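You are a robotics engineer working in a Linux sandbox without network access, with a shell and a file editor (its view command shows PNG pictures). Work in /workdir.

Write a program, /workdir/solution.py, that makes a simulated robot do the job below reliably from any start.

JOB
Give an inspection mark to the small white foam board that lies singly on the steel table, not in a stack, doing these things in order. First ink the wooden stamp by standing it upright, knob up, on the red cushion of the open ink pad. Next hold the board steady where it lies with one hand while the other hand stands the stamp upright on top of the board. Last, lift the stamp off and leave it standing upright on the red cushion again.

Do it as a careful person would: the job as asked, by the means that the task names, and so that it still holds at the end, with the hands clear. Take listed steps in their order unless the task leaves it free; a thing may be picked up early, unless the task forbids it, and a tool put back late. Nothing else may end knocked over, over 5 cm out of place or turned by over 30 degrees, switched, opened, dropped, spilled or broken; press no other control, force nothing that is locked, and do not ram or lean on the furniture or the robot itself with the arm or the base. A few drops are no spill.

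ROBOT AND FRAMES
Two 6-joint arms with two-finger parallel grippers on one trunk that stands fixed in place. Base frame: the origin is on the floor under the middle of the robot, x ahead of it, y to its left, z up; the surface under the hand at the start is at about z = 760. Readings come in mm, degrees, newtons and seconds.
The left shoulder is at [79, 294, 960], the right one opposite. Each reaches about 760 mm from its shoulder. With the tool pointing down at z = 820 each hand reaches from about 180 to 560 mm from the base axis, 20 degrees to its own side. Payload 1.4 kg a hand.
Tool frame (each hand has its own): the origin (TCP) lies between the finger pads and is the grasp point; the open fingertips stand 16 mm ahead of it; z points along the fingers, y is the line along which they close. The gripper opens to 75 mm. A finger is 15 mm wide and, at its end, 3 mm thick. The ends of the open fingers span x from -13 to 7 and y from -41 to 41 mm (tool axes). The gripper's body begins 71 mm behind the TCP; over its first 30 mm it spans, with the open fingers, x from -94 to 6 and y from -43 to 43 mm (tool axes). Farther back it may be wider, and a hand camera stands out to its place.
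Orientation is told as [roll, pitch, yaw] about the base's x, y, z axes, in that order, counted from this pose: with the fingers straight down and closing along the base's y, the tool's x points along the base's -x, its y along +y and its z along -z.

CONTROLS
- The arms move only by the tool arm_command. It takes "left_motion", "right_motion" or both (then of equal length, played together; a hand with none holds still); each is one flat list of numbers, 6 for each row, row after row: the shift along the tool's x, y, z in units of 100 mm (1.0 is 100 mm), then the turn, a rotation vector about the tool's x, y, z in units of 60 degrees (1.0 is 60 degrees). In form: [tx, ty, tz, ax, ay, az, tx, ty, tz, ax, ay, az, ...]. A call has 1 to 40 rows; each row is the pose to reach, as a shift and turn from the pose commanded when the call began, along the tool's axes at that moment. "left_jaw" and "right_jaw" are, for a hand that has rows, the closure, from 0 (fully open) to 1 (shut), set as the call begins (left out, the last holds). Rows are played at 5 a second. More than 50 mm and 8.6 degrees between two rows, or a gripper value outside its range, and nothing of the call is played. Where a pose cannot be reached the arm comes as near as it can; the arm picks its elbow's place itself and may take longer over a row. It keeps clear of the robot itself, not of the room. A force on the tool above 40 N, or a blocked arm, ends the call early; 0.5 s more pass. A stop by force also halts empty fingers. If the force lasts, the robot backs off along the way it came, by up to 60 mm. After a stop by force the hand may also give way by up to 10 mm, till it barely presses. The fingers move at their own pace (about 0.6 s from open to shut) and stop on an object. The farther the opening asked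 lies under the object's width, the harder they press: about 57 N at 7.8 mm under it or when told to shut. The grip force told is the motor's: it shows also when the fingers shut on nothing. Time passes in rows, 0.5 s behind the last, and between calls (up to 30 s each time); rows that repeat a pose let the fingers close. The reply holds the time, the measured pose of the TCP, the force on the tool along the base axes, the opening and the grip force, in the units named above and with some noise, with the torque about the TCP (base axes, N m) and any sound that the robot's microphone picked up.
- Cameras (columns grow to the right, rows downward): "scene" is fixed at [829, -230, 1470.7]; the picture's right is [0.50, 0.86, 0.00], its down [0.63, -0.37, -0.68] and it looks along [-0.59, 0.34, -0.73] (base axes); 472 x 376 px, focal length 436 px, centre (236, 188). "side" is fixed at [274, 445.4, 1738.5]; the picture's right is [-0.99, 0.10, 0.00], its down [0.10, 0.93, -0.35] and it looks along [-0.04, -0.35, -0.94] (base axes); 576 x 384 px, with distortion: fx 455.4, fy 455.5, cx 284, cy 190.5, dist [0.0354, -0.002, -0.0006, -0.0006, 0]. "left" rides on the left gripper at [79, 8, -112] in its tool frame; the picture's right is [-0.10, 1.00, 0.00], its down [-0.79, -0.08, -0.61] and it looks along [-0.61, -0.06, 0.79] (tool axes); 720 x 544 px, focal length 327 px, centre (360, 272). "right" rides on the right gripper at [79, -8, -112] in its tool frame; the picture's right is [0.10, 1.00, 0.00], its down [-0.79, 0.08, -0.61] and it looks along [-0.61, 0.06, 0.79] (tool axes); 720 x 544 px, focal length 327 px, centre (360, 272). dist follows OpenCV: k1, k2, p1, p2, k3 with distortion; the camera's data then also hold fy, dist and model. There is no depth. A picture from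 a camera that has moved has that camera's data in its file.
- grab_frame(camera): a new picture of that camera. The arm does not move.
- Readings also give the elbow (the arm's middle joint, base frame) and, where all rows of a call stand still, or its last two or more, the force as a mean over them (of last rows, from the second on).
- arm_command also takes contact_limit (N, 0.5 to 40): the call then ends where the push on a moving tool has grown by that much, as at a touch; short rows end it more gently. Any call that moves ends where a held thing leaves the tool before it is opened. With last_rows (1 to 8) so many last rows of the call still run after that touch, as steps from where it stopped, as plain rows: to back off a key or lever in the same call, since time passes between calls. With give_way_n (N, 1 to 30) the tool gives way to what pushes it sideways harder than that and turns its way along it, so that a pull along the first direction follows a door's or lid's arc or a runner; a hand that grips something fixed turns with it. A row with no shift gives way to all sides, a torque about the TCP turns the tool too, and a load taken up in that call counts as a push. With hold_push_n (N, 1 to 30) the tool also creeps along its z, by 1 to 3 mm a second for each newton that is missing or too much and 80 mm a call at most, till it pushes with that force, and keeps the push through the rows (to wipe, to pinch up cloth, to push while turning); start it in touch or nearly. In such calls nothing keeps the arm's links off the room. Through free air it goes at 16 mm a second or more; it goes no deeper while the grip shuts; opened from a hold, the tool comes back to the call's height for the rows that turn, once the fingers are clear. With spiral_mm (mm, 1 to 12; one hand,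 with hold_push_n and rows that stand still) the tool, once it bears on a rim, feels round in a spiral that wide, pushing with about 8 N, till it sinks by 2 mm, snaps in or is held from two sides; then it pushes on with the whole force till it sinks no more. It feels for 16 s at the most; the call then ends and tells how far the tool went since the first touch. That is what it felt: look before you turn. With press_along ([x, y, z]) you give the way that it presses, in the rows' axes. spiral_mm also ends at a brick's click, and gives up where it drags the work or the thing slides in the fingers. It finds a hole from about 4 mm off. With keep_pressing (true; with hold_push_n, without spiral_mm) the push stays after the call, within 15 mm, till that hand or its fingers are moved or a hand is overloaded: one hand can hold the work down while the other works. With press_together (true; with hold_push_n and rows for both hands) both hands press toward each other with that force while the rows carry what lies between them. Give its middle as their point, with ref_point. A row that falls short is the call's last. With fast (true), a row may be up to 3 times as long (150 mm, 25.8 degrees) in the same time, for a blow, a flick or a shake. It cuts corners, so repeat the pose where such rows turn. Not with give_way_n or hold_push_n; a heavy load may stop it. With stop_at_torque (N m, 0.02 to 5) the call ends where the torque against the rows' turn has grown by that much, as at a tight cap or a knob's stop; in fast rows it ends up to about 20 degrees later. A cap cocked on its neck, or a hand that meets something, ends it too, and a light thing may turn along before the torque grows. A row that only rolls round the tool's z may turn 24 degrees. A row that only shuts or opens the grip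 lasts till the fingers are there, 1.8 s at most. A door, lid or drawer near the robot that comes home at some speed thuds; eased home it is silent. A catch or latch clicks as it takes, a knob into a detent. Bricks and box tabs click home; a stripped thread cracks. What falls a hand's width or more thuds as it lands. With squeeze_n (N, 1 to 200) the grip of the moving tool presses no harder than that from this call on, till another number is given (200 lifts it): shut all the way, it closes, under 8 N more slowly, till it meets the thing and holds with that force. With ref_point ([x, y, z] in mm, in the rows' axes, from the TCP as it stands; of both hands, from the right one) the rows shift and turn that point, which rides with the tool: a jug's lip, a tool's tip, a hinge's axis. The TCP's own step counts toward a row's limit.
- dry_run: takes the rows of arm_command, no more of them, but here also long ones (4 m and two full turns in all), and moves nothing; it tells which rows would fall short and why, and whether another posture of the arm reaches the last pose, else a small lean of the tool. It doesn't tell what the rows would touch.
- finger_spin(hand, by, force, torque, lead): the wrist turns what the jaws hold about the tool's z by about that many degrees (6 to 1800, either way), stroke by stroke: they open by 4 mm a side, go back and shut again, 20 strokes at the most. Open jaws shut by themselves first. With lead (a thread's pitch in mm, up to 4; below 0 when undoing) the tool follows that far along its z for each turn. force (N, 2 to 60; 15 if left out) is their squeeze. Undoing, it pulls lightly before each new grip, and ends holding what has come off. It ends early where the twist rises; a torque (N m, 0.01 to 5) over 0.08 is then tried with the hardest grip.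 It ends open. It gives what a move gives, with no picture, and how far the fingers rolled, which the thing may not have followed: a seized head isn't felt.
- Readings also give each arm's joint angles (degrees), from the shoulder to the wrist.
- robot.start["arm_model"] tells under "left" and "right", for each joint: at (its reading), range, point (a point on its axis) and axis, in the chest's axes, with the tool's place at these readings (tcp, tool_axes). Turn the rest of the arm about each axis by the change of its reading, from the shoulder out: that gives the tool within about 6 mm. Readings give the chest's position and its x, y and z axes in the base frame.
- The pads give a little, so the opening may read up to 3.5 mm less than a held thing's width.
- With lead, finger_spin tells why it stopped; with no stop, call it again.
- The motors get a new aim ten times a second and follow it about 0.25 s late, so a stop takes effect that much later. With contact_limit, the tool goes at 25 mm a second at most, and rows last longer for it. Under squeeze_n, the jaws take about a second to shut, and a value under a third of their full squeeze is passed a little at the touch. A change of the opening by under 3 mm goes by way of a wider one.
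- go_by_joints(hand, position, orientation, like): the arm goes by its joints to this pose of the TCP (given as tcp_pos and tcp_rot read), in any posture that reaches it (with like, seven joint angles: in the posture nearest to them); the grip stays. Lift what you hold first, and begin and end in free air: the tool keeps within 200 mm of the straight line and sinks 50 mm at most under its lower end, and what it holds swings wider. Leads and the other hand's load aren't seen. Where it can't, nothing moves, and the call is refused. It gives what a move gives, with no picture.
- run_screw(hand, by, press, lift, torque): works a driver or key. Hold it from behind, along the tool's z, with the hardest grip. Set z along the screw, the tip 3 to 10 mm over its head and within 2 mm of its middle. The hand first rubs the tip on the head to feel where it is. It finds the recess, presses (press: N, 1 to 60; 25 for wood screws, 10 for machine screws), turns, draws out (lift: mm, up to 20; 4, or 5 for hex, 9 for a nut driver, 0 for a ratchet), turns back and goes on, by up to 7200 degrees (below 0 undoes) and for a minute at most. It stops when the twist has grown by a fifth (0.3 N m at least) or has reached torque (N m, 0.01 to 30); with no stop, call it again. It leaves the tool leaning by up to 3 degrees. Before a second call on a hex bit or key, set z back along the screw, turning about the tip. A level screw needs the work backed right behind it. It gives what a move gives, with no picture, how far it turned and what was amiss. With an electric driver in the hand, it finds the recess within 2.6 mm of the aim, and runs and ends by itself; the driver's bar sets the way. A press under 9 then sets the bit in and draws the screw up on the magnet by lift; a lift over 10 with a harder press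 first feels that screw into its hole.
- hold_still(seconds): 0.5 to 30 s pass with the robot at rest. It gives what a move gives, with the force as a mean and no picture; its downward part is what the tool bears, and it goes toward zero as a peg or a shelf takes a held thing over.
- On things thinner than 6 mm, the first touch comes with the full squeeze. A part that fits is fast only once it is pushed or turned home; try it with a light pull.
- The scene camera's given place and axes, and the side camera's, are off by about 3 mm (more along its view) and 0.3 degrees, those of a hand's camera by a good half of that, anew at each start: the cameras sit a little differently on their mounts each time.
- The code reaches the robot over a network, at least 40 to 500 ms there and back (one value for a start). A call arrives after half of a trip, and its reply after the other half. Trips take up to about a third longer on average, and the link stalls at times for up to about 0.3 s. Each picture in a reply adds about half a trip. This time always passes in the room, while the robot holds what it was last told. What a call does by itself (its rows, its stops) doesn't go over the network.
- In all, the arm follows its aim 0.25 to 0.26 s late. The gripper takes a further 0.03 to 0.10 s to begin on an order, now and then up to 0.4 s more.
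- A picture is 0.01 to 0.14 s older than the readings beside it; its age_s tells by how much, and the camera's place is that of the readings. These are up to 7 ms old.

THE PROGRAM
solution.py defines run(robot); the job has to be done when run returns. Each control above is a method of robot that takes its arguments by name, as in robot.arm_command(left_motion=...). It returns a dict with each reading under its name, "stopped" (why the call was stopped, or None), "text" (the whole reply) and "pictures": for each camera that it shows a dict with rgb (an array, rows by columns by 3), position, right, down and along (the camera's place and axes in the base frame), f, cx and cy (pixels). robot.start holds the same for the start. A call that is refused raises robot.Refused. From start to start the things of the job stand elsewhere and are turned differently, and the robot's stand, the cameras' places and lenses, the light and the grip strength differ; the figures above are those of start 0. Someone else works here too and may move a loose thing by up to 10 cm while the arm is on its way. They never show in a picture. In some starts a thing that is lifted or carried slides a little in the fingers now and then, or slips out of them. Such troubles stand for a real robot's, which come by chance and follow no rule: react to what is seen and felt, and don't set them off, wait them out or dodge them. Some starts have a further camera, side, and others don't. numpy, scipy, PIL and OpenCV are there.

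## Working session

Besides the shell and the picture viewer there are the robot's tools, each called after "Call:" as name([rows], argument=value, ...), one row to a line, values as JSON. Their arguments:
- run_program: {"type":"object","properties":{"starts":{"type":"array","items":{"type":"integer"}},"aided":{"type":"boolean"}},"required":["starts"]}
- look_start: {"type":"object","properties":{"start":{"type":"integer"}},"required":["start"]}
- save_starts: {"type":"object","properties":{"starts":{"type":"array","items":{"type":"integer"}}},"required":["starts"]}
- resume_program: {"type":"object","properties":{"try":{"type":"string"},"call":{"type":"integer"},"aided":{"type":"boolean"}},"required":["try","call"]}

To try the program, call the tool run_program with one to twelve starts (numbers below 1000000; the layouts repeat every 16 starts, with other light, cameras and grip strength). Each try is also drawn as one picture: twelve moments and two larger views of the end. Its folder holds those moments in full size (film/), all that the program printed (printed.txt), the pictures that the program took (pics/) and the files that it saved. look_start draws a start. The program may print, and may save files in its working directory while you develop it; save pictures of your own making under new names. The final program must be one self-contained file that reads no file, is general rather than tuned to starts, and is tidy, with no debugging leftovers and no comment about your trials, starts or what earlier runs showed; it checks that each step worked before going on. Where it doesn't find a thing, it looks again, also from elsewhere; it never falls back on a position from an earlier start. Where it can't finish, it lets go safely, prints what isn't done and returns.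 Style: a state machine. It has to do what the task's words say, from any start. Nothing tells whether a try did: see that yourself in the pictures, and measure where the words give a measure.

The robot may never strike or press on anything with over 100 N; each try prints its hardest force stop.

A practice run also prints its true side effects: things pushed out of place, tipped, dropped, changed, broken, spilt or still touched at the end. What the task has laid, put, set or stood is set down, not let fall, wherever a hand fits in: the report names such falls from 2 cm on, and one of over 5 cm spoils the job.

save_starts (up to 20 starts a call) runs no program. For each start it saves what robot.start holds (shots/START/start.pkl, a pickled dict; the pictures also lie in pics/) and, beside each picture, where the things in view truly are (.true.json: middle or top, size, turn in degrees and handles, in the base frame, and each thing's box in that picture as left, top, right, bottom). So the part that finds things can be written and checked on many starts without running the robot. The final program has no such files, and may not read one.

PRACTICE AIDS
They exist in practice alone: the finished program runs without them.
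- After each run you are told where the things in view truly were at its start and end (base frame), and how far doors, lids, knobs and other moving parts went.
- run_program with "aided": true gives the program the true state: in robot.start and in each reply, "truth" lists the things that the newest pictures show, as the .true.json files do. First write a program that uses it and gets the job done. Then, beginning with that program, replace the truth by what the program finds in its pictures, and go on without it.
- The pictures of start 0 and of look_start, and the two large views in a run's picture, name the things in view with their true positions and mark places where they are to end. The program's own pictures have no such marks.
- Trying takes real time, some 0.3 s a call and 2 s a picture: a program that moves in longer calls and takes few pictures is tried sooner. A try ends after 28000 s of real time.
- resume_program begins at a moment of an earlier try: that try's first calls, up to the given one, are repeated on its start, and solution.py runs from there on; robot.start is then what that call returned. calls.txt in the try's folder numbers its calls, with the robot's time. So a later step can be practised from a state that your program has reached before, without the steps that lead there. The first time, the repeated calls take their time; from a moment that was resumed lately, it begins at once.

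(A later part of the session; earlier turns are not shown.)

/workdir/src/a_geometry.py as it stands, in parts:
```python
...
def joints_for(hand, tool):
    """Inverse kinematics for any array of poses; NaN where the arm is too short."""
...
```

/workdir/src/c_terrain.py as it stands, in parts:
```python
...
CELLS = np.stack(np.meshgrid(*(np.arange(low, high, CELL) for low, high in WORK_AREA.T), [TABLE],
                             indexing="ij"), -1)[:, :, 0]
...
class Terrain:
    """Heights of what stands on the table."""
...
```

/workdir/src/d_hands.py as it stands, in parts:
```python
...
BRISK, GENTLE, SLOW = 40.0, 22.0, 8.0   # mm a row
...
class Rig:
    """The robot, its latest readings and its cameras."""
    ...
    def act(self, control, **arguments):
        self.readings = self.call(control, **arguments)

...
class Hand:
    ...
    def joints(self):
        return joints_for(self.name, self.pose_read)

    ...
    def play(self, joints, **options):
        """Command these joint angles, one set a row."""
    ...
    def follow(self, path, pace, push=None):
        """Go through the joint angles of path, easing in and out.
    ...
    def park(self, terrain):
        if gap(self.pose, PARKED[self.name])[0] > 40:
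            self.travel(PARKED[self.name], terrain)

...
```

```bash
cd /workdir && cat src/b_vision.py src/c_terrain.py
```

```text
# ---------------------------------------------------------------- the things
# The stamp's origin is the middle of its foot, the pad's that of its cushion, the board's that
# of its top. Their x runs along their long side.

STAMP_HALF, CUSHION_HALF, BOARD_HALF = np.array([(29.0, 16.0), (51.4, 31.6), (76.5, 52.5)])
TRAY_HALF = np.array([55.0, 36.0])
STAMP_HEIGHT, KNOB_HEIGHT, KNOB_WIDTH = 77.0, 66.0, 30.0
CUSHION_TOP, BOARD_TOP = TABLE + 14.0, TABLE + 34.0
KNOB = shift(z=KNOB_HEIGHT)


def block(half, low, high):
    return corners((-half[0], half[0]), (-half[1], half[1]), (low, high))


def turned_part(*profile):
    angles = np.linspace(0, 2 * np.pi, 28, endpoint=False)
    return np.array([(r * np.cos(a), r * np.sin(a), z) for z, r in profile for a in angles])


STAMP_PARTS = [
    np.vstack([block(STAMP_HALF - (0, 1), 5.5, 21), block(STAMP_HALF - (1, 0), 5.5, 21),
               block(STAMP_HALF - 1, 4.5, 22)]),
    turned_part((22, 10.3), (35.5, 6.2)),
    turned_part((35.5, 6.2), (47, 7)),
    turned_part((47, 7), (61, 14.1), (67, 15), (71.5, 14), (77, 11.1))]
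BOARD_FACE, BOARD_BODY = block(BOARD_HALF - 0.5, 0, 0), block(BOARD_HALF - 0.5, -34, 0)
CUSHION_FACE = block(CUSHION_HALF, 0, 0)

# face: convex parts that show the thing's colour; body: those that may; inside and outside:
# points that should and should not show it.
Shape = namedtuple("Shape", "face body inside outside")


def flat_shape(half, face, body):
    steps = np.linspace(-0.92, 0.92, 7)
    ring = [(x, y, 0) for x in steps * half[0] for y in (-half[1] - 7, half[1] + 7)]
    ring += [(x, y, 0) for y in steps * half[1] for x in (-half[0] - 7, half[0] + 7)]
    return Shape([face], [body], corners(steps * half[0], steps * half[1], (0,)), np.array(ring))


SHAPES = {
    "stamp": Shape(STAMP_PARTS, STAMP_PARTS,
                   np.vstack([corners((-26, -13, 0, 13, 26), (-13, 0, 13), (8, 20)),
                              corners((-8, 8), (-8, 8), (60, 66, 73)),
                              corners((0,), (0,), (30, 36, 42, 48, 54))]), np.empty((0, 3))),
    "pad": flat_shape(CUSHION_HALF, CUSHION_FACE, CUSHION_FACE),
    "board": flat_shape(BOARD_HALF, BOARD_FACE, BOARD_BODY),
    # Pressed, the board's top is no brighter than its sides, so only its far edges are clear.
    "pressed board": flat_shape(BOARD_HALF, BOARD_BODY, BOARD_BODY)}

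# How the stamp can rest on a surface: upright, on a long side, on an end.
UPRIGHT = np.eye(4)
FALLEN = [shift(z=16) @ turn("x", 90), shift(z=29.5) @ turn("y", 106)]
WORK_AREA = np.array([[150.0, -480.0], [760.0, 520.0]])


def within(pose, half, points):
    """How far points lie inside a level rectangle; negative outside it."""
    local = (points[..., :2] - pose[:2, 3]) @ pose[:2, :2]
    return (half - np.abs(local)).min(-1)


def surface_under(points, things):
    """Height of what the stamp would rest on at these points."""
    height = np.full(points.shape[:-1], TABLE)
    for name, half, top in (("pad", TRAY_HALF, CUSHION_TOP), ("board", BOARD_HALF, BOARD_TOP)):
        if name in things:
            height = np.where(within(things[name], half, points) > 0, top, height)
    return height


# ---------------------------------------------------------------- seeing

Sighting = namedtuple("Sighting", "pose error quality")

# Standard deviations: shifts in mm, then turns in degrees.
ANYWHERE_LEVEL = np.array([60, 60, 0.5, 0.5, 0.5, 40])
ANYWHERE_LOOSE = np.array([60, 60, 4, 10, 10, 40])
AS_KNOWN = np.array([4, 4, 0.5, 0.5, 0.5, 2])
IN_FINGERS = np.array([6, 6, 6, 10, 10, 10])
EXACT = np.full(6, 0.01)
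HAND_SLANT = np.array([0.01, 0.01, 3, 3, 3, 0.01])
HAND_DRIFT = np.array([3, 3, 3, 2.5, 2.5, 2.5])
HAND_STRAY = np.array([6, 6, 3, 1, 1, 1])

HAND_ERROR_MAX = np.array([30, 30, 16, 10, 10, 15])
LEVEL = 5.0                             # lean under which a thing counts as level
SURE, LIKELY, FAINT = 0.88, 0.72, 0.55  # qualities of a Sighting


def camera_pose(picture):
    pose = np.eye(4)
    for column, key in enumerate(("right", "down", "along", "position")):
        pose[:3, column] = picture[key]
    pose[:3, :3] = Rotation.from_matrix(pose[:3, :3]).as_matrix()
    return pose


class View:
    """One picture: its geometry, and where it shows wood, red cushion and white foam.

    For a hand camera, mount is its pose in the tool frame, and error is the change that nudges
    the tool's pose as read to its true pose.
    """

    def __init__(self, picture, grey=None, mount=None, opening=0.0):
        self.on_hand = mount is not None
        self.mount = mount if self.on_hand else np.eye(4)
        self.tool = camera_pose(picture) @ np.linalg.inv(self.mount)
        self.focal = np.array([picture["f"], picture.get("fy") or picture["f"]], float)
        self.centre = np.array([picture["cx"], picture["cy"]], float) - 0.5
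        self.distortion = np.array(picture.get("dist", np.zeros(5)), float)
        image = cv2.GaussianBlur(np.asarray(picture["rgb"], np.float32), (0, 0), 0.7)
        self.size = np.array(image.shape[1::-1])
        self.hidden = np.zeros(image.shape[:2], bool)
        if self.on_hand:
            self.hidden = self.silhouette(self._gripper(opening), self.tool, np.zeros(6))
        self.shaded = self.hidden.copy()
        self.grey = self._table_colour(image) if grey is None else grey
        red, green, blue = cv2.split(image / self.grey.astype(np.float32))
        warm, yellow = np.log((red + 0.05) / (green + 0.05)), np.log((green + 0.05) / (blue + 0.05))
        foam = (green > 1.35) & (warm + yellow < -0.04) & (warm + yellow > -0.35)
        self.masks = {
            "stamp": (warm > 0.1) & (warm < 0.62) & (yellow > 0.1) & (warm + yellow > 0.3),
            "pad": (warm > 0.62) & (yellow < 0.25) & (red > 0.35),
            "board": bright_part(foam, blue) if self.on_hand else foam,
            "pressed board": ~grown(~grown(foam, 2), 2)}
        self.signals = {"stamp": red - blue - (red - green - 1.6 * (green - blue)).clip(0),
                        "pad": red - green - 1.2 * (green - blue).clip(0),
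                        "board": blue / 2, "pressed board": blue / 2}
        self.not_table = (green > 1.6) | (np.hypot(warm, yellow) > 0.17)

    @staticmethod
    def _gripper(opening):
        inner = opening / 2
        finger = np.vstack([corners((-5, 2), (inner, inner + 3), (16,)),
                            corners((-40, 6), (inner, inner + 31), (-52,))])
        body = corners((-94, 6), (-inner - 33, inner + 33), (-52, -100))
        return [finger, finger * (1, -1, 1), body, corners((-74, -6), (-45, 45), (-60, -140))]

    def _table_colour(self, image):
        table = corners(np.arange(220, 650, 12), np.arange(-400, 400, 12), (TABLE,))
        pixels = self.project(table, np.zeros(6))
        column, row = pixels[self.shows(pixels)].round().astype(int).T
        return np.median(image[row, column], 0)

    def project(self, points, error):
        camera = nudged(self.tool, error) @ self.mount
        local = (points - camera[:3, 3]) @ camera[:3, :3]
        flat = local[..., :2] / np.maximum(local[..., 2:], 5.0)
        if self.distortion.any():
            k1, k2, p1, p2, k3 = self.distortion
            x, y = np.moveaxis(flat.clip(-2, 2), -1, 0)
            square = x * x + y * y
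            radial = 1 + square * (k1 + square * (k2 + square * k3))
            flat = np.stack([x * radial + 2 * p1 * x * y + p2 * (square + 2 * x * x),
                             y * radial + 2 * p2 * x * y + p1 * (square + 2 * y * y)], -1)
        return flat * self.focal + self.centre

    def point_at(self, pixel, height, error):
        """Where the pixel's ray comes down to that height, and how far away; None if never."""
        camera = nudged(self.tool, error) @ self.mount
        ray = camera[:3, :3] @ np.r_[(pixel - self.centre) / self.focal, 1]
        depth = (height - camera[2, 3]) / min(ray[2], -1e-6)
        return (camera[:3, 3] + depth * ray, depth) if 0 < depth < 2500 else None

    def sample(self, image, pixels):
        column, row = np.moveaxis(pixels.clip(0, self.size - 1).round().astype(int), -1, 0)
        return image[row, column]

    def shows(self, pixels):
        return ((pixels > 3) & (pixels < self.size - 4)).all(-1) & ~self.sample(self.hidden, pixels)

    def silhouette(self, parts, pose, error):
        mask = np.zeros(self.size[::-1], np.uint8)
        for part in parts:
            pixels = self.project(place(pose, part), error).clip(-8000, 8000)
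            cv2.fillConvexPoly(mask, cv2.convexHull((pixels * 8).astype(np.int32)), 1, shift=3)
        return mask > 0

    def shade(self, centres, radii, error):
        """Note that these balls may stand between the camera and the table."""
        camera = nudged(self.tool, error) @ self.mount
        depths = (centres - camera[:3, 3]) @ camera[:3, 2]
        mask = self.shaded.astype(np.uint8)
        for pixel, radius, depth in zip(self.project(centres, error), radii, depths):
            if depth > 2 * radius and (np.abs(pixel - self.centre) < self.size).all():
                cv2.circle(mask, pixel.astype(int), int(self.focal[0] * radius / depth), 1, -1)
        self.shaded = mask > 0

    def hide_beam(self, error):
        """Note where the robot's beam stands before the table."""
        camera = nudged(self.tool, error) @ self.mount
        to_edge = BEAM[1] + (5, 0, 0) - camera[:3, 3]
        normal = np.array([to_edge[2], 0, -to_edge[0]]) @ camera[:3, :3]
        x, y = ((np.arange(size) - centre) / focal
                for size, centre, focal in zip(self.size, self.centre, self.focal))
        behind, falling = (a * x + b * y[:, None] + c > 0 for a, b, c in (normal, -camera[2, :3]))
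        self.hidden |= behind & falling
        self.shaded |= self.hidden

    def covered(self, name):
        """Pixels that tell nothing about this thing, since something stands before it."""
        return self.hidden if name == "stamp" else self.shaded | grown(self.masks["stamp"], 3)


def grown(mask, pixels):
    kernel = cv2.getStructuringElement(cv2.MORPH_ELLIPSE, (2 * pixels + 1, 2 * pixels + 1))
    return cv2.dilate(mask.astype(np.uint8), kernel) > 0


def bright_part(mask, brightness):
    """Of each patch in the mask, the part that is nearly as bright as its brightest."""
    count, labels = cv2.connectedComponents(mask.astype(np.uint8))
    levels = np.zeros(count, np.float32)
    np.maximum.at(levels, labels[mask], cv2.blur(brightness * mask, (15, 15))[mask])
    return mask & (brightness > 0.72 * levels[labels])


def outline(view, parts, pose, error):
    """Points along the outline of convex parts, from z = 0 up in their frame, and its normals."""
    rims = []
    for part in parts:
        pixels = view.project(place(pose, part), error)
        hull = cv2.convexHull(pixels.astype(np.float32), returnPoints=False)[:, 0]
        sides = np.roll(pixels[hull], -1, 0) - pixels[hull]
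        lengths = np.linalg.norm(sides, axis=1) + 1e-9
        rims.append((part[hull], pixels[hull], sides[:, ::-1] * (1, -1) / lengths[:, None], lengths))
    spacing = max(2.0, sum(rim[3].sum() for rim in rims) / 250)
    points, normals = [], []
    for rim in rims:
        vertices, _, outward, lengths = rim
        starts = np.r_[0, np.cumsum(lengths)]
        along = np.arange(spacing / 2, starts[-1], spacing)
        side = np.searchsorted(starts, along) - 1
        share = ((along - starts[side]) / lengths[side])[:, None]
        samples = vertices[side] * (1 - share) + np.roll(vertices, -1, 0)[side] * share
        beside = view.project(place(pose, samples), error) + 1.5 * outward[side]
        free = samples[:, 2] > -1
        for other in rims:
            if other is not rim:
                free &= ((beside[:, None] - other[1]) * other[2]).sum(-1).max(1) > 0
        points.append(samples[free])
        normals.append(outward[side][free])
    return np.vstack(points), np.vstack(normals)


def find_edges(view, name, pixels, normals, reach):
    """For each pixel, the spot along its normal where the thing's colour ends, if there is one."""
    offsets = np.arange(-reach - 3, reach + 3.1, 0.5)
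    lines = (pixels[:, None] + normals[:, None] * offsets[:, None]).astype(np.float32)
    signal = cv2.remap(view.signals[name], lines, None, cv2.INTER_LINEAR,
                       borderMode=cv2.BORDER_REPLICATE)
    inside = view.sample(view.masks[name], lines)
    offsets = offsets[6:-6]
    drop = signal[:, 4:-8] - signal[:, 8:-4]
    inner_edge = inside[:, 12:] * (0.4 if name == "board" else 0.9)
    score = drop * inside[:, :-12] * (1 - inner_edge) * np.exp(-0.5 * (offsets / (reach + 1)) ** 2)
    rows, best = np.arange(len(pixels)), score.argmax(1).clip(1, len(offsets) - 2)
    before, peak, after = (drop[rows, best + step] for step in (-1, 0, 1))
    fine = ((before - after) / np.minimum(2 * (before - 2 * peak + after), -1e-6)).clip(-1, 1)
    edges = pixels + normals * (offsets[best] + fine / 2)[:, None]
    return edges, (score[rows, best] > 0.03) & view.shows(edges)


def fit(view, name, start, expected, spread, error_spread, reaches=(14, 10, 7, 5, 3, 2, 2)):
    """Fit a thing's pose and the hand's error to the edges; start and expected are Sightings."""
    shape, pose, error = SHAPES[name], start.pose, start.error
    covered = view.covered(name)
    stiffness = 1 / np.r_[spread, error_spread] ** 2
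    for reach in reaches:
        points, normals = outline(view, shape.face, pose, error)
        if len(points) < 10:
            return Sighting(pose, error, 0.0)

        def pixels(change):
            return view.project(place(nudged(pose, change[:6]), points), error + change[6:])

        now = pixels(np.zeros(12))
        edges, found = find_edges(view, name, now, normals, reach)
        found &= ~view.sample(covered, edges + 2 * normals)
        slopes = np.array([((pixels(0.01 * step) - now) * normals).sum(1) / 0.01
                           for step in np.eye(12)]).T
        misses = ((edges - now) * normals).sum(1)
        pull = np.r_[difference(pose, expected.pose), expected.error - error] * stiffness
        change = np.zeros(12)
        for _ in range(4):
            weights = 0.4 * found / (1 + ((misses - slopes @ change) / (0.25 * reach)) ** 2)
            change = np.linalg.solve(slopes.T @ (slopes * weights[:, None]) + np.diag(stiffness),
                                     slopes.T @ (weights * misses) + pull)
        pose, error = nudged(pose, change[:6]), error + change[6:]
    return Sighting(pose, error, fit_quality(view, name, pose, error))


def fit_quality(view, name, pose, error):
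    """1 where colour fills the outline, stops at it and the whole is in view; down to 0."""
    shape, mask, covered = SHAPES[name], view.masks[name], view.covered(name)
    points, normals = outline(view, shape.face, pose, error)
    pixels = view.project(place(pose, points), error)
    seen = view.shows(pixels) & ~view.sample(covered, pixels + 2 * normals)
    face = view.silhouette(shape.face, pose, error) & ~covered
    if seen.sum() < 10 or not face.any():
        return 0.0
    edges, found = find_edges(view, name, pixels, normals, 4)
    slack = 1.2 if name != "board" else 1.2 + len(points) / 150
    support = (found & (np.linalg.norm(edges - pixels, axis=1) < slack))[seen].mean()
    body = grown(view.silhouette(shape.body, pose, error), 2)
    ring = grown(body, 4) & ~body & ~covered
    spill = mask[ring].mean() if ring.any() else 1.0
    return max(0.0, (support + mask[face].mean()) / 2 - 1.5 * spill - 0.3 * (1 - seen.mean()))


def rough_poses(view, name, error, things, rests):
    """Poses on the table in which the thing would best explain the patches of its colour."""
    shape, mask = SHAPES[name], view.masks[name]
    evidence = np.where(view.covered(name), 0.0, mask * 2.0 - 1)
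    evidence = np.pad(evidence[1:-1, 1:-1], 1).astype(np.float32)
    evidence = cv2.GaussianBlur(evidence, (0, 0), 3.0 if view.on_hand else 1.0)
    heights = {"stamp": (TABLE, CUSHION_TOP, BOARD_TOP), "pad": (CUSHION_TOP,),
               "board": (BOARD_TOP,)}[name]
    size = np.ptp(shape.inside, axis=0).max()
    steps = np.linspace(-0.3, 0.3, 9) * size
    _, _, stats, middles = cv2.connectedComponentsWithStats(grown(mask, 1).astype(np.uint8))
    patches = [i for i in 1 + np.argsort(-stats[1:, cv2.CC_STAT_AREA])[:12]]
    ranked = []
    for patch, height, rest in itertools.product(patches, heights, rests):
        middle = place(rest, shape.inside).mean(0)
        hit = view.point_at(middles[patch], height + middle[2], error)
        if hit is None or (hit[0][:2] < WORK_AREA[0]).any() or (hit[0][:2] > WORK_AREA[1]).any():
            continue
        if not 0.05 < stats[patch, cv2.CC_STAT_AREA] / (size * view.focal[0] / hit[1]) ** 2 < 4:
            continue
        x, y, yaw = corners(steps, steps, range(0, 180 if rest is UPRIGHT else 360, 12)).T
        poses = (shift(hit[0][0] + x, hit[0][1] + y, height) @ turn("z", yaw)
                 @ shift(-middle[0], -middle[1]) @ rest)
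        score = view.sample(evidence, view.project(place(poses, shape.inside), error)).mean(1)
        if len(shape.outside):
            around = view.sample(evidence, view.project(place(poses, shape.outside), error))
            score -= around.clip(0).mean(1)
        if name == "stamp":
            below = surface_under(place(poses, np.array([(0.0, 0.0, 20.0)]))[:, 0], things)
            score[below != height] = -1
        for _ in range(2):
            best = score.argmax()
            ranked.append((score[best], len(ranked), poses[best]))
            score[np.abs(wrap(yaw - yaw[best], 180 if rest is UPRIGHT else 360)) < 30] = -1
    return [pose for score, _, pose in sorted(ranked, reverse=True)[:2 + 2 * len(rests)] if score > 0]


def better(*sightings):
    return max(sightings, key=lambda sighting: sighting.quality)


def best_fit(view, name, guesses, error, spread):
    """The best Sighting that grows out of the guesses."""
    best = Sighting(None, error, 0.0)
    for guess in guesses:
        start = Sighting(guess, error, 0.0)
        if view.on_hand:
            sighting = fit(view, name, start, start, spread, HAND_SLANT)
            excess = (np.abs(sighting.error) / HAND_ERROR_MAX).max() - 1
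            sighting = sighting._replace(quality=sighting.quality - max(excess, 0))
        else:
            sighting = fit(view, name, start, start, spread, EXACT, (5, 4, 3, 2, 2))
        best = better(best, sighting)
        if best.quality > SURE:
            break
    return best


def find(view, name, error, things):
    """The best Sighting of a thing, wherever it is in the view."""
    known = things.get(name)
    as_known = [] if known is None else [known]
    spread = ANYWHERE_LEVEL
    level = [pose for pose in as_known if lean(pose) < LEVEL]
    if name == "stamp":
        level = [shift(z=surface_under(pose[:3, 3], things) - pose[2, 3]) @ pose for pose in level]
    best = best_fit(view, name, level + rough_poses(view, name, error, things, [UPRIGHT]),
                    error, spread)
    if name == "stamp" and best.quality < SURE:
        loose = best_fit(view, name, as_known + rough_poses(view, name, error, things, FALLEN),
                         error, ANYWHERE_LOOSE)
        if loose.quality > best.quality + 0.08:
            best, spread = loose, ANYWHERE_LOOSE
    if best.quality == 0 or known is None:
        return best
    best = best._replace(pose=like(best.pose, known))
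    if view.on_hand and not moved(known, best.pose):
        spread = np.r_[AS_KNOWN[:2], spread[2:5], AS_KNOWN[5]]
        expected = Sighting(settled(level[0] if level else known), error, 0.0)
        best = fit(view, name, best, expected, spread, HAND_DRIFT, (3, 2))
    return best


def find_held(view, expected, error):
    """The Sighting of the stamp near its expected pose, where it may have swung or slid."""
    tool = nudged(view.tool, error)
    about_knob = expected @ KNOB
    best = Sighting(None, error, 0.0)
    for slide, swing in itertools.product((0, 10), (0, 15, -15, 32, -32, 50, -50)):
        guess = nudged(about_knob, np.r_[0, 0, -slide, swing * tool[:3, 1]]) @ np.linalg.inv(KNOB)
        start = Sighting(guess, error, 0.0)
        sighting = fit(view, "stamp", start, start, IN_FINGERS, EXACT)
        if sighting.quality > best.quality + 0.04:
            best = sighting
        if best.quality > 0.8:
            break
    return best


def error_by_pressed_board(view, top, error):
    """The hand's error as the pressed board shows it, or else as it was."""
    start = Sighting(top, error, 0.0)
    sighting = fit(view, "pressed board", start, start, EXACT, HAND_STRAY, (40, 28, 20, 14, 9, 6, 4))
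    return sighting.error if (np.abs(sighting.error - error) < 5 * HAND_STRAY).all() else error


def foam_around(view, foot, error):
    """Whether the view shows the board all round the stamp's foot at that pose."""
    steps = np.linspace(-1, 1, 21)
    pixels = view.project(place(foot, corners(*np.outer(STAMP_HALF + 3, steps), (0,))), error)
    pixels = pixels[view.shows(pixels) & ~view.sample(view.covered("board"), pixels)]
    return len(pixels) < 20 or view.sample(view.masks["pressed board"], pixels).mean() > 0.8


def moved(before, now):
    if now is None:
        return True
    distance, angle = gap(before, like(now, before))
    return distance > 22 or angle > 12


def like(pose, other):
    """Of a thing's two poses that look alike, the one nearer to other."""
    return pose if np.sum(pose[:3, :2] * other[:3, :2]) >= 0 else pose @ turn("z", 180)


def settled(pose):
    """The pose made level, if it nearly is."""
    return shift(*pose[:3, 3]) @ turn("z", heading(pose)) if lean(pose) < LEVEL else pose


# ---------------------------------------------------------------- the lie of the table

CELL = 5.0
CELLS = np.stack(np.meshgrid(*(np.arange(low, high, CELL) for low, high in WORK_AREA.T), [TABLE],
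                             indexing="ij"), -1)[:, :, 0]
CLUTTER_TOP = TABLE + 48.0
PAD_WITH_LID_HALF = TRAY_HALF * (1, 3)      # the lid lies open on one long side or the other
STAMP_BOX = block(STAMP_HALF, 0, STAMP_HEIGHT)


def clutter_in(view, things):
    """The cells where the view shows something that is neither the table nor one of the things."""
    explained = view.shaded
    for name, pose in things.items():
        explained = explained | grown(view.silhouette(SHAPES[name].body, pose, np.zeros(6)), 6)
    strange = cv2.morphologyEx((view.not_table & ~explained).astype(np.uint8), cv2.MORPH_OPEN,
                               np.ones((3, 3), np.uint8)) > 0
    pixels = view.project(CELLS + (0, 0, 20), np.zeros(6))
    return view.shows(pixels) & view.sample(strange, pixels) & (CELLS[..., 0] > BEAM[1, 0] + 70)


class Terrain:
    """Heights of what stands on the table."""

    def __init__(self, things, clutter, without=()):
        self.heights = np.where(grown(clutter, 3), CLUTTER_TOP, TABLE).astype(np.float32)
        for name in set(things) - set(without):
            if name == "stamp":
                box = place(things[name], STAMP_BOX)
                pose, half, top = shift(*box.mean(0)), np.ptp(box, axis=0)[:2] / 2, box[:, 2].max()
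            else:
                pose, top = things[name], things[name][2, 3]
                half = PAD_WITH_LID_HALF if name == "pad" else BOARD_HALF
            self.heights[(within(pose, half, CELLS) > 0) & (self.heights < top)] = top
        self.spread = {}

    def height(self, points, radius):
        """The greatest height within the radius of each point."""
        cells = int(np.ceil(radius / CELL))
        if cells not in self.spread:
            disc = cv2.getStructuringElement(cv2.MORPH_ELLIPSE, (2 * cells + 1, 2 * cells + 1))
            self.spread[cells] = cv2.dilate(self.heights, disc)
        index = ((points[..., :2] - WORK_AREA[0]) / CELL).round().astype(int)
        row, column = np.moveaxis(index.clip(0, np.array(self.heights.shape) - 1), -1, 0)
        return self.spread[cells][row, column]

    def room(self, centres, radii):
        """Least room between each posture's balls and the table's things or the robot's beam."""
        above = centres[..., 2] - radii - self.height(centres, 20)
        return np.minimum(above.min(-1), room_to_beam(centres, radii))
```

```bash
cd /workdir && cat src/e_plans.py; cat dbg.py; cat build.py; cat sm.py; cat rv.py; cat ed.py
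```

```text
# ---------------------------------------------------------------- planning

EASY_TRANSFER = 7.0     # cost above which a stop on the table is considered

Transfer = namedtuple("Transfer", "cost hand grip goal")
Marking = namedtuple("Marking", "cost stamper grip mark hold")


def knob_grips():
    """Poses of the tool on the knob, in the stamp's frame, and how much each is disliked."""
    tilts = (-60, -50, -40, -30, -15, 0, 10, 20, 30, 38, 45, 52, 60)
    azimuth, tilt, depth = corners(range(0, 360, 10), tilts, (8, -4)).T
    costs = np.minimum(((tilt - 24) / 22) ** 2, 5) + 4 * (depth < 0)
    return KNOB @ aim(azimuth, tilt) @ shift(4, 0, depth), costs


def board_marks():
    """Poses for the stamp near the middle of the board, in the board's frame, and their costs."""
    x, y, yaw = corners((-24, 0, 24), (-8, 8), range(0, 360, 90)).T
    return shift(x, y) @ turn("z", yaw), (x / 40) ** 2


def board_holds():
    """Poses of the shut hand that presses near the board's edge, in its frame, and their costs."""
    spots = np.vstack([corners((-58, 58), (-33, 0, 33), (0,)), corners((-25, 25), (-35, 35), (0,))])
    azimuth, tilt, roll = corners(range(0, 360, 15), range(-40, 51, 10), (-70, 0, 70)).T
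    turns = aim(azimuth, tilt) @ turn("z", roll)
    costs = (lean(turns @ FINGERS_DOWN) / 35) ** 2 + 12 * np.abs(turns[:, 2, 1])
    poses = shift(*spots.T)[:, None] @ turns @ shift(*-FINGERTIP[0])
    return poses.reshape(-1, 4, 4), np.tile(costs, len(spots))


GRIPS, GRIP_COSTS = knob_grips()
MARKS, MARK_COSTS = board_marks()
HOLDS, HOLD_COSTS = board_holds()
ON_CUSHION = turn("z", np.array([0, 180]))


def burden(hand, tools, terrain, opening=OPENING, touching=0):
    """How awkward the tool poses are; touching counts the balls of each finger that may touch."""
    joints = hand.joints_to(tools)
    costs = strain(joints)
    possible = np.isfinite(costs)
    centres, radii = hand.balls(joints[possible], opening)
    free = np.r_[:ARM_BALL_COUNT, ARM_BALL_COUNT + 2 * touching:len(radii)]
    room = terrain.room(centres[:, free], radii[free])
    costs[possible] += np.where(room > 0, ((16 - room).clip(0) / 10) ** 2, np.inf)
    return costs


def blindness(hand, tools, work):
    """The cost of the beam hiding the work (its x) from the hand's camera at the tool poses."""
    hidden = beam_shadow((tools @ hand.mount)[..., :3, 3]) - (work - 45)
    return np.minimum(hidden.clip(0) / 12, 4) ** 2


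def access(hand, tools, terrain, **options):
    """The burden of going in to the tool poses."""
    costs = burden(hand, tools, terrain, **options)
    possible = np.isfinite(costs)
    tools, work = tools[possible], tools[possible][:, 0, 3]
    costs[possible] += (burden(hand, standoff(tools), terrain) / 4 + blindness(hand, tools, work)
                        + blindness(hand, standoff(tools), work))
    return costs


def usable_grips(hand, stamp, terrain):
    """The grips by which the hand can take or leave the stamp at that pose, and their costs."""
    costs = GRIP_COSTS + access(hand, stamp @ GRIPS, terrain)
    return GRIPS[np.isfinite(costs)], costs[np.isfinite(costs)]


def carry_path(start, goal, terrain):
    """Poses of the stamp on the straight way to above its goal, low over what lies there."""
    distance, angle = gap(start @ KNOB, goal @ KNOB)
    poses = line(start @ KNOB, goal @ KNOB, 2 + int(distance / 15 + angle / 8)) @ np.linalg.inv(KNOB)
    boxes = place(poses, STAMP_BOX)
    middles = boxes.mean(1)[:, :2]
    ground = (terrain.height(middles, 45) - 0.8 * cdist(middles, middles)).max(1)
    return shift(z=ground + CLEARANCE - boxes[..., 2].min(1)) @ poses


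def can_carry(hand, grip, start, goal, terrain):
    return np.isfinite(burden(hand, carry_path(start, goal, terrain) @ grip, terrain)).all()


def cheapest(costs, count):
    """Indices of the least finite costs in an array, the least first."""
    order = np.argsort(costs, axis=None)[:min(count, np.isfinite(costs).sum())]
    return zip(*np.unravel_index(order, costs.shape))


def best_transfer(hands, stamp, goals, goal_costs, terrain):
    """The easiest way for one hand to take the stamp to one of the goals."""
    best = Transfer(np.inf, None, None, None)
    for hand in hands:
        grips, grip_costs = usable_grips(hand, stamp, terrain)
        costs = grip_costs + access(hand, goals[:, None] @ grips, terrain) + goal_costs[:, None]
        for goal, grip in cheapest(costs, 60):
            if costs[goal, grip] >= best.cost:
                break
            if can_carry(hand, grips[grip], stamp, goals[goal], terrain):
                best = Transfer(costs[goal, grip], hand, grips[grip], goals[goal])
    return best


def free_spots(terrain, rest=UPRIGHT):
    """Poses for the stamp on bare parts of the table."""
    spots = corners(range(235, 480, 45), range(-225, 320, 45), (TABLE,))
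    spots = spots[terrain.height(spots, 62) == TABLE]
    return (shift(*spots.T)[:, None] @ turn("z", np.arange(0, 360, 30)) @ rest).reshape(-1, 4, 4)


def way_cost(start, goals):
    return np.linalg.norm(goals[:, :2, 3] - start[:2, 3], axis=1) / 200


def plan_transfer(hands, things, terrain):
    """The next Transfer toward the cushion, and whether it ends there."""
    stamp, cushion = things["stamp"], things["pad"] @ ON_CUSHION
    direct = best_transfer(hands, stamp, cushion, np.zeros(2), terrain)
    if direct.cost < EASY_TRANSFER:
        return direct, True
    spots = free_spots(terrain)
    onward = np.full(len(spots), np.inf)
    for hand in hands:
        grips, grip_costs = usable_grips(hand, cushion[0], terrain)
        costs = grip_costs + access(hand, spots[:, None] @ grips, terrain)
        onward = np.minimum(onward, costs.min(1, initial=np.inf))
    spots, onward = spots[onward < EASY_TRANSFER + 20], onward[onward < EASY_TRANSFER + 20]
    relay = best_transfer(hands, stamp, spots, onward + way_cost(stamp, spots), terrain)
    if relay.cost + 2 < direct.cost:
        return relay, False
    if direct.hand is None:
        raise Setback("no hand can take the stamp where it lies")
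    return direct, True


def hand_part(hand, tools, opening):
    """The balls of forearm, wrist and hand at the tool poses."""
    centres, radii = hand.balls(hand.joints_to(tools), opening)
    return centres[..., UPPER_BALL_COUNT:, :], radii[UPPER_BALL_COUNT:]


def best_hold(holders, costs, obstacles, limit):
    """Index and cost of the best holding posture beside the obstacles, if under the limit."""
    among, room = np.flatnonzero(costs < limit), np.full(len(costs), np.inf)
    for (centres, radii), few in itertools.product(obstacles, (slice(0, None, 3), slice(None))):
        if not len(among):
            return None
        near = room_between((holders[0][among, few], holders[1][few]),
                            (centres[..., few, :], radii[few]))
        room[among] = np.minimum(room[among], near)
        totals = costs + np.where(room > 12, ((38 - room).clip(0) / 11) ** 2, np.inf)
        among = among[totals[among] < limit]
    return min(zip(among, totals[among]), key=lambda pair: pair[1], default=None)


def plan_marking(hands, things, terrain, terrain_with_stamp):
    """Who stamps by which grip, and where on the board the stamp and the holding hand go."""
    stamp, board = things["stamp"], things["board"]
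    best = Marking(30.0, None, None, None, None)
    for stamper in hands:
        grips, grip_costs = usable_grips(stamper, stamp, terrain)
        tools = board @ MARKS[:, None] @ grips
        costs = grip_costs + access(stamper, tools, terrain) + MARK_COSTS[:, None]
        hold_costs = HOLD_COSTS + access(stamper.other, board @ HOLDS, terrain_with_stamp,
                                         opening=0, touching=4)
        holds, hold_costs = HOLDS[np.isfinite(hold_costs)], hold_costs[np.isfinite(hold_costs)]
        holders, tried = hand_part(stamper.other, board @ holds, 0), set()
        for mark, grip in cheapest(costs, 1500):
            limit, key = best.cost - costs[mark, grip] - 0.5, tuple(tools[mark, grip].round(1).flat)
            if limit < 0 or key in tried:
                continue
            path = carry_path(stamp, board @ MARKS[mark], terrain) @ grips[grip]
            if not np.isfinite(burden(stamper, path, terrain)).all():
                continue
            tried.add(key)
            foot = place(board @ MARKS[mark], corners((-14, 14), (0,), (12,))), np.full(2, 12.0)
            way = np.vstack([path[::3], standoff(stamp @ grips[grip])[None]])
            obstacles = (hand_part(stamper, tools[mark, grip], OPENING), foot,
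                         hand_part(stamper, way, OPENING))
            found = best_hold(holders, hold_costs, obstacles, limit)
            if found:
                best = Marking(costs[mark, grip] + found[1], stamper, grips[grip], MARKS[mark],
                               holds[found[0]])
    if best.stamper is None:
        raise Setback("the two hands find no room on the board")
    return best
# ---- development logging (appended in dev builds only)
import pickle,time,functools,traceback
np.set_printoptions(precision=1,suppress=True,linewidth=200,floatmode='fixed',sign=' ')
_F=open('dbg.txt','w');_S={'n':0,'t':0,'truth':{},'pics':[],'last':None}
def _pr(*a): print(f"[{_S['n']:3d} t{_S['t']:5.0f}]",*a,file=_F,flush=True)
def _p(T): return 'None' if T is None else f"{T[:3,3]} yaw {heading(T):.0f} lean {lean(T):.1f}"
_call=Rig.call
def _c(self,control,**k):
    r=_call(self,control,**k);_S['n']+=1;_S['t']=r.get('time',_S['t'])
    if r.get('stopped'): _pr('STOPPED',r['stopped'],'|',r['text'][:300].replace('\n',' '))
    elif 'sound' in r.get('text','') or 'thud' in r.get('text',''): _pr('SOUND',[l for l in r['text'].split('\n') if 'sound' in l or 'thud' in l])
    if control=='grab_frame':
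        t=r.get('truth');o={}
        if t:
            for x in (t['things'] if isinstance(t,dict) else t):
                if x['name']=='inspection stamp': o['stamp']=x
                if x['name']=='ink pad' and 'top' in x: o['pad']=x
                if x['name']=='white foam block': o['board']=x
        _S['truth']=o;_S['last']=(_S['n'],k['camera'])
    return r
Rig.call=_c
_vi=View.__init__
def _v(self,picture,grey=None,mount=None,opening=0.0):
    _vi(self,picture,grey,mount,opening);self.tag=_S['last'];self.truth=_S['truth'];self.args=(grey,mount,opening)
View.__init__=_v
def _tr(view,name):
    x=view.truth.get(name)
    return '' if not x else f" | true {x.get('centre',x.get('top'))} yaw {x['yaw']} tilt {x.get('tilt')} foot {x.get('foot_top_z',[0])[0]}"
_find=find
def find(view,name,error,things):
    t0=time.process_time();r=_find(view,name,error,things)
    _pr('  find',view.tag,name,f'q{r.quality:.2f}',_p(r.pose),'err',r.error if view.on_hand else '',f'{time.process_time()-t0:.1f}s',_tr(view,name))
    _S['pics'].append(dict(kind='find',tag=view.tag,args=view.args,name=name,error=error.copy(),things=dict(things),result=tuple(r),shaded=np.packbits(view.shaded),hidden=np.packbits(view.hidden),truth=view.truth));return r
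_held=find_held
def find_held(view,expected,error):
    r=_held(view,expected,error)
    _pr('  held',view.tag,f'q{r.quality:.2f}',_p(r.pose),'d',None if r.pose is None else difference(expected,r.pose),_tr(view,'stamp'))
    _S['pics'].append(dict(kind='held',tag=view.tag,args=view.args,name='stamp',error=error.copy(),expected=expected,hidden=np.packbits(view.hidden),result=tuple(r),truth=view.truth));return r
_epb=error_by_pressed_board
def error_by_pressed_board(view,top,error):
    r=_epb(view,top,error);_pr('  pressed',r-error);return r
_foam=foam_around
def foam_around(view,foot,error):
    r=_foam(view,foot,error);steps=np.linspace(-1,1,21)
    px=view.project(place(foot,corners(*np.outer(STAMP_HALF+3,steps),(0,))),error);px=px[view.shows(px)&~view.sample(view.covered('board'),px)]
    _pr('  foam',view.tag,r,len(px),round(float(view.sample(view.masks['pressed board'],px).mean()),2),_tr(view,'board'));return r
def _wrap(cls,name,after=None):
    f=getattr(cls,name)
    def g(self,*a,**k):
        if cls is Job: _pr('==',name)
        try: r=f(self,*a,**k)
        except Setback as e:
            if cls is Job: _pr('!! SETBACK',name,e)
            elif after: _pr('    failed',self.name[0],name,*after(self,a,None),'q',self.joints.round(),'cmd',joints_for(self.name,self.commanded),'|',self.rig.readings['text'][:900].replace('\n',' ; '))
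            raise
        if after: _pr('   ',self.name[0],name,*after(self,a,r))
        return r
    setattr(cls,name,g)
for _n in 'survey fetch stop_over ink hold mark put_back recover give_up'.split(): _wrap(Job,_n)
_wrap(Hand,'travel',lambda s,a,r:(difference(a[0],s.pose),'q',s.joints.round()))
_wrap(Hand,'glide',lambda s,a,r:(difference(a[0],s.pose),'lag',joints_for(s.name,s.commanded)-s.joints,'F',s.reading('ft_force')))
_wrap(Hand,'settle',lambda s,a,r:(difference(a[0],s.pose),))
_wrap(Hand,'touch_down',lambda s,a,r:(difference(a[0],s.pose),'F',s.reading('ft_force')))
_wrap(Hand,'bearing',lambda s,a,r:(s.reading('mean force'),))
_wrap(Hand,'set_opening',lambda s,a,r:(a[0],s.opening,s.reading('finger_force')))
_run=run
def run(robot):
    try: _run(robot)
    finally: pickle.dump(_S['pics'],open('finds.pkl','wb'))
import glob,sys
parts=sorted(glob.glob('/workdir/src/*.py'))
if len(sys.argv)>1 and sys.argv[1].startswith('exp'): parts=[p for p in parts if 'f_job' not in p]
s=''.join(open(p).read() for p in parts)
for extra in sys.argv[1:]: s+='\n\n'+open('/workdir/'+extra).read()
open('/workdir/solution.py','w').write(s);compile(s,'solution.py','exec');print(len(s.splitlines()),'lines')
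import sys,glob,re
pat=re.compile(sys.argv[2]) if len(sys.argv)>2 else re.compile('SETBACK|STOPPED|SOUND')
for r in sorted(glob.glob(f'runs/{sys.argv[1]}*')):
    L=open(r+'/dbg.txt').read().splitlines();print('##',r,' '.join(l.split('== ')[1] for l in L if '== ' in l))
    for l in L:
        if pat.search(l): print(re.sub(' +',' ',l).replace('[ ','[')[:230])
from dev import *
import json,os
def picmap(run):
    calls=[int(l.split()[0]) for l in open(f'{run}/calls.txt') if 'grab_frame' in l]
    files=[f for f in sorted(glob.glob(f'{run}/pics/*.png'),key=lambda f:int(os.path.basename(f).split('_')[0])) if not os.path.basename(f).startswith('000_')]
    return dict(zip(calls,files))
def getpic(f):
    j=json.load(open(f[:-4]+'.json'));j=j.get('camera',j) if isinstance(j.get('camera'),dict) else j
    j=dict(j);j['rgb']=cv2.imread(f)[...,::-1].copy();return j
def getview(run,p):
    pic=getpic(picmap(run)[p['tag'][0]]);v=View(pic,*p['args'])
    if 'shaded' in p: v.shaded=np.unpackbits(p['shaded'])[:v.hidden.size].reshape(v.hidden.shape)>0
    if 'hidden' in p: v.hidden=np.unpackbits(p['hidden'])[:v.hidden.size].reshape(v.hidden.shape)>0
    return pic,v
def finds(run): return pickle.load(open(f'{run}/finds.pkl','rb'))
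def show(run,calls,out='view/m.png',cols=3,w=640):
    P=finds(run);ims=[]
    for c in calls:
        ps=[p for p in P if p['tag'][0]==c];pic,v=getview(run,ps[-1])
        v.hidden=v.shaded
        ims.append(overlay(pic['rgb'],v,[(p['name'],Sighting(*p['result'])) for p in ps if p['result'][0] is not None]))
    montage(ims,out,cols,w,calls)
if __name__=='__main__':
    import sys
    run=glob.glob(f'runs/{sys.argv[1]}*')[0];cs=[int(x) for x in sys.argv[2:]];show(run,cs,cols=min(3,len(cs)))
def sub(f,a,b,n=1):
    f={'a':'src/a_geometry.py','b':'src/b_vision.py','c':'src/c_terrain.py','d':'src/d_hands.py','e':'src/e_plans.py','f':'src/f_job.py'}.get(f,f)
    s=open(f).read();assert s.count(a)>=1,(f,a);open(f,'w').write(s.replace(a,b,n))
```

```bash
cd /workdir && cp -r src src_bak_014 && python sm.py 014_start14 'glide|settle|failed|travel|SETBACK|touch_down' | head -90; ls runs | tail -30
```

```text
## runs/014_start14 survey fetch ink hold recover survey hold mark put_back survey
[2 t 4] l travel [0.3 -1.3 -0.5 -0.2 -0.1 -0.0] q [20.0 -1.0 104.0 69.0 -1.0 5.0]
[4 t 7] r travel [-1.6 -0.4 -1.4 -0.0 0.2 0.2] q [-20.0 -1.0 104.0 69.0 1.0 -5.0]
[8 t 17] r travel [-0.0 -1.4 1.0 -0.2 0.3 -0.4] q [4.0 3.0 121.0 39.0 25.0 -53.0]
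[12 t 21] r glide [1.1 0.1 -0.3 0.1 -0.1 0.1] lag [0.4 -0.7 0.2 0.4 -0.7 0.4] F [2.8, -1.2, -1.2]
[12 t 21] r settle [1.1 0.1 -0.3 0.1 -0.1 0.1]
[14 t 26] r glide [-1.4 -2.3 -0.7 -0.3 0.4 -0.2] lag [0.1 -0.8 -0.5 -0.2 -0.4 0.0] F [0.0, -0.4, -2.5]
[18 t 35] r glide [-1.0 -0.8 -0.3 -0.0 -0.3 -0.1] lag [0.2 0.8 -0.9 0.3 -0.3 0.3] F [-1.7, -5.7, 0.6]
[18 t 35] r settle [-1.0 -0.8 -0.3 -0.0 -0.3 -0.1]
[19 t 37] r touch_down [-1.5 0.2 -0.3 -0.1 0.2 0.0] F [0.1, -2.2, 3.8]
[26 t 56] r travel [-1.4 3.5 -4.8 -0.1 0.5 -0.1] q [5.0 48.0 58.0 66.0 32.0 -74.0]
[31 t 64] r glide [-0.0 1.5 -2.1 0.3 -0.4 -0.1] lag [0.1 1.1 -0.6 0.7 0.5 0.2] F [6.6, -0.4, 1.3]
[32 t 65] r glide [-4.4 -3.0 -6.2 -0.4 0.9 0.2] lag [-0.1 0.9 -1.0 0.6 -0.3 -0.1] F [-5.1, 0.1, 0.3]
[33 t 66] r glide [3.0 1.7 6.7 0.2 -0.4 0.3] lag [0.0 -1.1 0.5 -0.4 0.3 0.3] F [-2.6, -0.8, -2.3]
[34 t 67] r glide [5.5 -0.0 6.1 0.2 -1.1 -0.0] lag [-0.0 -0.9 0.3 -0.4 -0.3 0.3] F [11.8, 1.3, -0.1]
[34 t 67] failed r settle [5.5 -0.0 6.1 0.2 -1.1 -0.0] q [8.0 52.0 64.0 51.0 30.0 -68.0] cmd [8.3 51.0 64.7 50.7 30.0 -67.6] | time: 66.9 ; left_tcp_pos: [299.2, 388.9, 984.1] ; left_tcp_rot: [-0.2, -8.1, 15.1] ; left_ft_force: [0
[34 t 67] !! SETBACK hold the right hand does not get to its place
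[36 t 76] r travel [-0.2 -0.7 1.7 -0.2 -0.7 -0.0] q [-21.0 -3.0 104.0 70.0 3.0 -5.0]
[40 t 91] r travel [0.7 -0.1 -3.1 0.3 -0.1 0.1] q [5.0 48.0 59.0 64.0 31.0 -73.0]
[45 t 99] r glide [-0.6 0.9 -1.0 0.0 0.2 0.2] lag [0.1 0.8 0.5 -0.4 0.4 -0.2] F [0.4, 0.4, 1.3]
[45 t 99] r settle [-0.6 0.9 -1.0 0.0 0.2 0.2]
[51 t 114] l travel [-0.6 1.7 -0.0 0.3 -0.3 0.3] q [23.0 -21.0 148.0 55.0 -52.0 93.0]
[55 t 118] l glide [-4.1 0.2 -4.5 0.3 1.3 -0.1] lag [0.0 -0.6 0.4 0.1 0.1 -0.3] F [1.4, 1.3, 0.3]
[56 t 119] l glide [1.2 0.1 1.9 0.0 -0.5 -0.4] lag [-0.3 -0.4 -0.2 -0.8 -0.1 -0.5] F [0.4, 0.2, -1.8]
[57 t 120] l glide [2.5 0.5 1.3 0.1 -0.9 0.3] lag [-0.0 0.0 0.2 0.1 -0.1 -0.0] F [-0.8, -0.5, 3.5]
[58 t 121] l glide [0.3 0.2 -0.5 0.0 0.0 0.2] lag [-0.0 -0.1 -0.3 0.5 -0.2 -0.3] F [1.5, -0.1, -0.8]
[58 t 121] l settle [0.3 0.2 -0.5 0.0 0.0 0.2]
[60 t 126] l glide [-2.6 -0.1 -2.9 0.1 0.5 -0.3] lag [-0.0 -0.7 -0.6 0.5 -0.2 -0.4] F [-0.6, -0.5, -3.5]
[65 t 136] l glide [-2.5 1.5 -5.7 0.9 0.8 0.4] lag [-0.0 0.5 -0.1 -0.4 -1.0 -0.0] F [0.0, 0.1, 1.8]
[66 t 137] l glide [1.8 -4.5 8.3 -1.0 -1.0 -0.4] lag [-0.1 -0.5 -0.2 -0.0 -0.6 0.4] F [4.8, -3.2, 0.3]
[67 t 138] l glide [-2.0 -0.9 2.4 0.0 0.6 -0.3] lag [-0.0 0.3 1.0 -0.4 0.2 -0.1] F [5.2, -3.0, 0.1]
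[68 t 139] l glide [-1.8 1.1 -0.8 0.5 0.8 0.1] lag [-0.0 -0.8 1.6 -1.3 0.2 0.0] F [-0.6, 0.4, 1.0]
[68 t 139] l settle [-1.8 1.1 -0.8 0.5 0.8 0.1]
[70 t 143] l touch_down [-3.4 -0.6 -4.1 -0.8 0.5 -0.4] F [3.4, -0.6, 4.6]
[76 t 149] l glide [-1.7 1.2 -8.4 0.1 0.4 -0.0] lag [-0.1 -1.2 0.6 -0.2 0.4 0.4] F [8.8, -4.8, -1.2]
[77 t 150] l glide [2.0 -0.9 1.8 -0.2 -0.7 0.0] lag [-0.1 -1.0 -0.3 0.3 0.2 0.3] F [0.3, 0.8, -1.9]
[78 t 151] l glide [0.4 -0.4 4.2 -0.3 -0.2 -0.2] lag [-0.1 0.5 0.1 -0.1 -0.4 -0.1] F [-7.1, 3.1, 1.2]
[79 t 152] l glide [-0.3 0.9 0.0 -0.1 0.2 -0.1] lag [-0.2 0.5 0.6 -0.5 0.5 -0.2] F [1.6, -0.7, 0.5]
[79 t 152] l settle [-0.3 0.9 0.0 -0.1 0.2 -0.1]
[81 t 157] l glide [-3.3 1.2 -6.2 0.2 0.6 -0.1] lag [-0.1 -1.0 -1.2 0.5 -0.2 -0.2] F [-1.0, 0.6, -3.3]
[85 t 166] l glide [-0.1 2.1 1.2 0.1 -0.7 0.2] lag [-0.8 -0.3 0.2 -0.9 0.7 -0.8] F [3.8, 2.7, -0.1]
[86 t 167] l glide [5.9 -1.3 2.9 0.1 -0.7 0.3] lag [-0.3 0.0 -0.6 0.2 0.2 0.1] F [-3.2, -1.1, -2.3]
[87 t 168] l glide [-0.3 -0.4 -0.1 0.1 0.5 0.1] lag [0.3 -0.5 0.4 0.3 -0.7 0.1] F [1.7, -0.3, -0.2]
[87 t 168] l settle [-0.3 -0.4 -0.1 0.1 0.5 0.1]
[88 t 170] l touch_down [0.2 -3.2 -1.4 -1.5 -0.1 -0.3] F [-0.9, 0.6, 5.7]
[94 t 185] l travel [1.1 -0.9 2.3 0.0 -0.3 -0.8] q [17.0 -8.0 107.0 67.0 0.0 4.0]
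[95 t 186] r glide [-0.3 -0.7 -3.8 -0.1 0.3 0.1] lag [-0.0 -0.9 -0.6 0.3 -0.4 -0.0] F [5.3, 0.0, -2.4]
[97 t 195] r travel [-0.2 1.1 2.0 0.0 -0.3 0.3] q [-21.0 -2.0 104.0 71.0 3.0 -5.0]
003_start2
004_start2
004_start8
006_start13
007_start0
008_start0
009_start2
010_start8
011_start10
011_start2
011_start3
011_start6
012_start0
012_start1
012_start2
012_start3
012_start4
012_start5
013_start10
013_start11
013_start12
013_start13
013_start14
013_start15
013_start16
013_start7
013_start8
013_start9
014_start11
014_start14
```

```bash
cd /workdir && ls *.py && cat > exp_fr.py <<'EOF'
import pickle
def run(robot):
    rig=Rig(robot);l,r=rig.hands
    T=Terrain({},np.zeros(CELLS.shape[:2],bool))
    l.park(T);r.park(T)
    log=[]
    for h,q in ((r,np.array([-5,44,60,51,30,-68.])),(l,np.array([23,-25,135,55,-52,93.]))):
        h.follow(np.linspace(h.joints,q,12)[1:],BRISK)
        c=joints_for(h.name,h.commanded)
        sg=np.array([1,1,-1,1,1,1.])
        for d,n,st,rows in ((-1,14,0.25,1),(1,14,0.25,1),(-1,4,1.0,4),(1,4,1.0,4),(-1,1,4,8),(1,1,4,8),(-1,1,4,2),(1,1,4,2)):
            for i in range(n):
                c2=c+d*st*sg
                s=np.linspace(0,1,rows+1)[1:];s=s*s*(3-2*s)
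                h.play(c+s[:,None]*(c2-c));c=c2
                log.append((h.name,d,st,rows,c.copy(),h.joints.copy()))
            rig.act('hold_still',seconds=1.0);log.append((h.name,0,0,0,c.copy(),h.joints.copy()))
    pickle.dump(log,open('fr.pkl','wb'))
EOF
python build.py exp_fr.py
```

```text
an1.py
an2.py
an3.py
an4.py
an5.py
an6.py
an7.py
build.py
common.py
dbg.py
dev.py
e1.py
e2.py
e3.py
ed.py
exp_foam.py
exp_press.py
explib.py
kin.py
montage.py
per0.py
rv.py
sm.py
solution.py
t_clut.py
t_cush.py
t_edge.py
t_err.py
t_fixed.py
t_hand.py
t_k.py
t_plan.py
t_pressed.py
1149 lines
```

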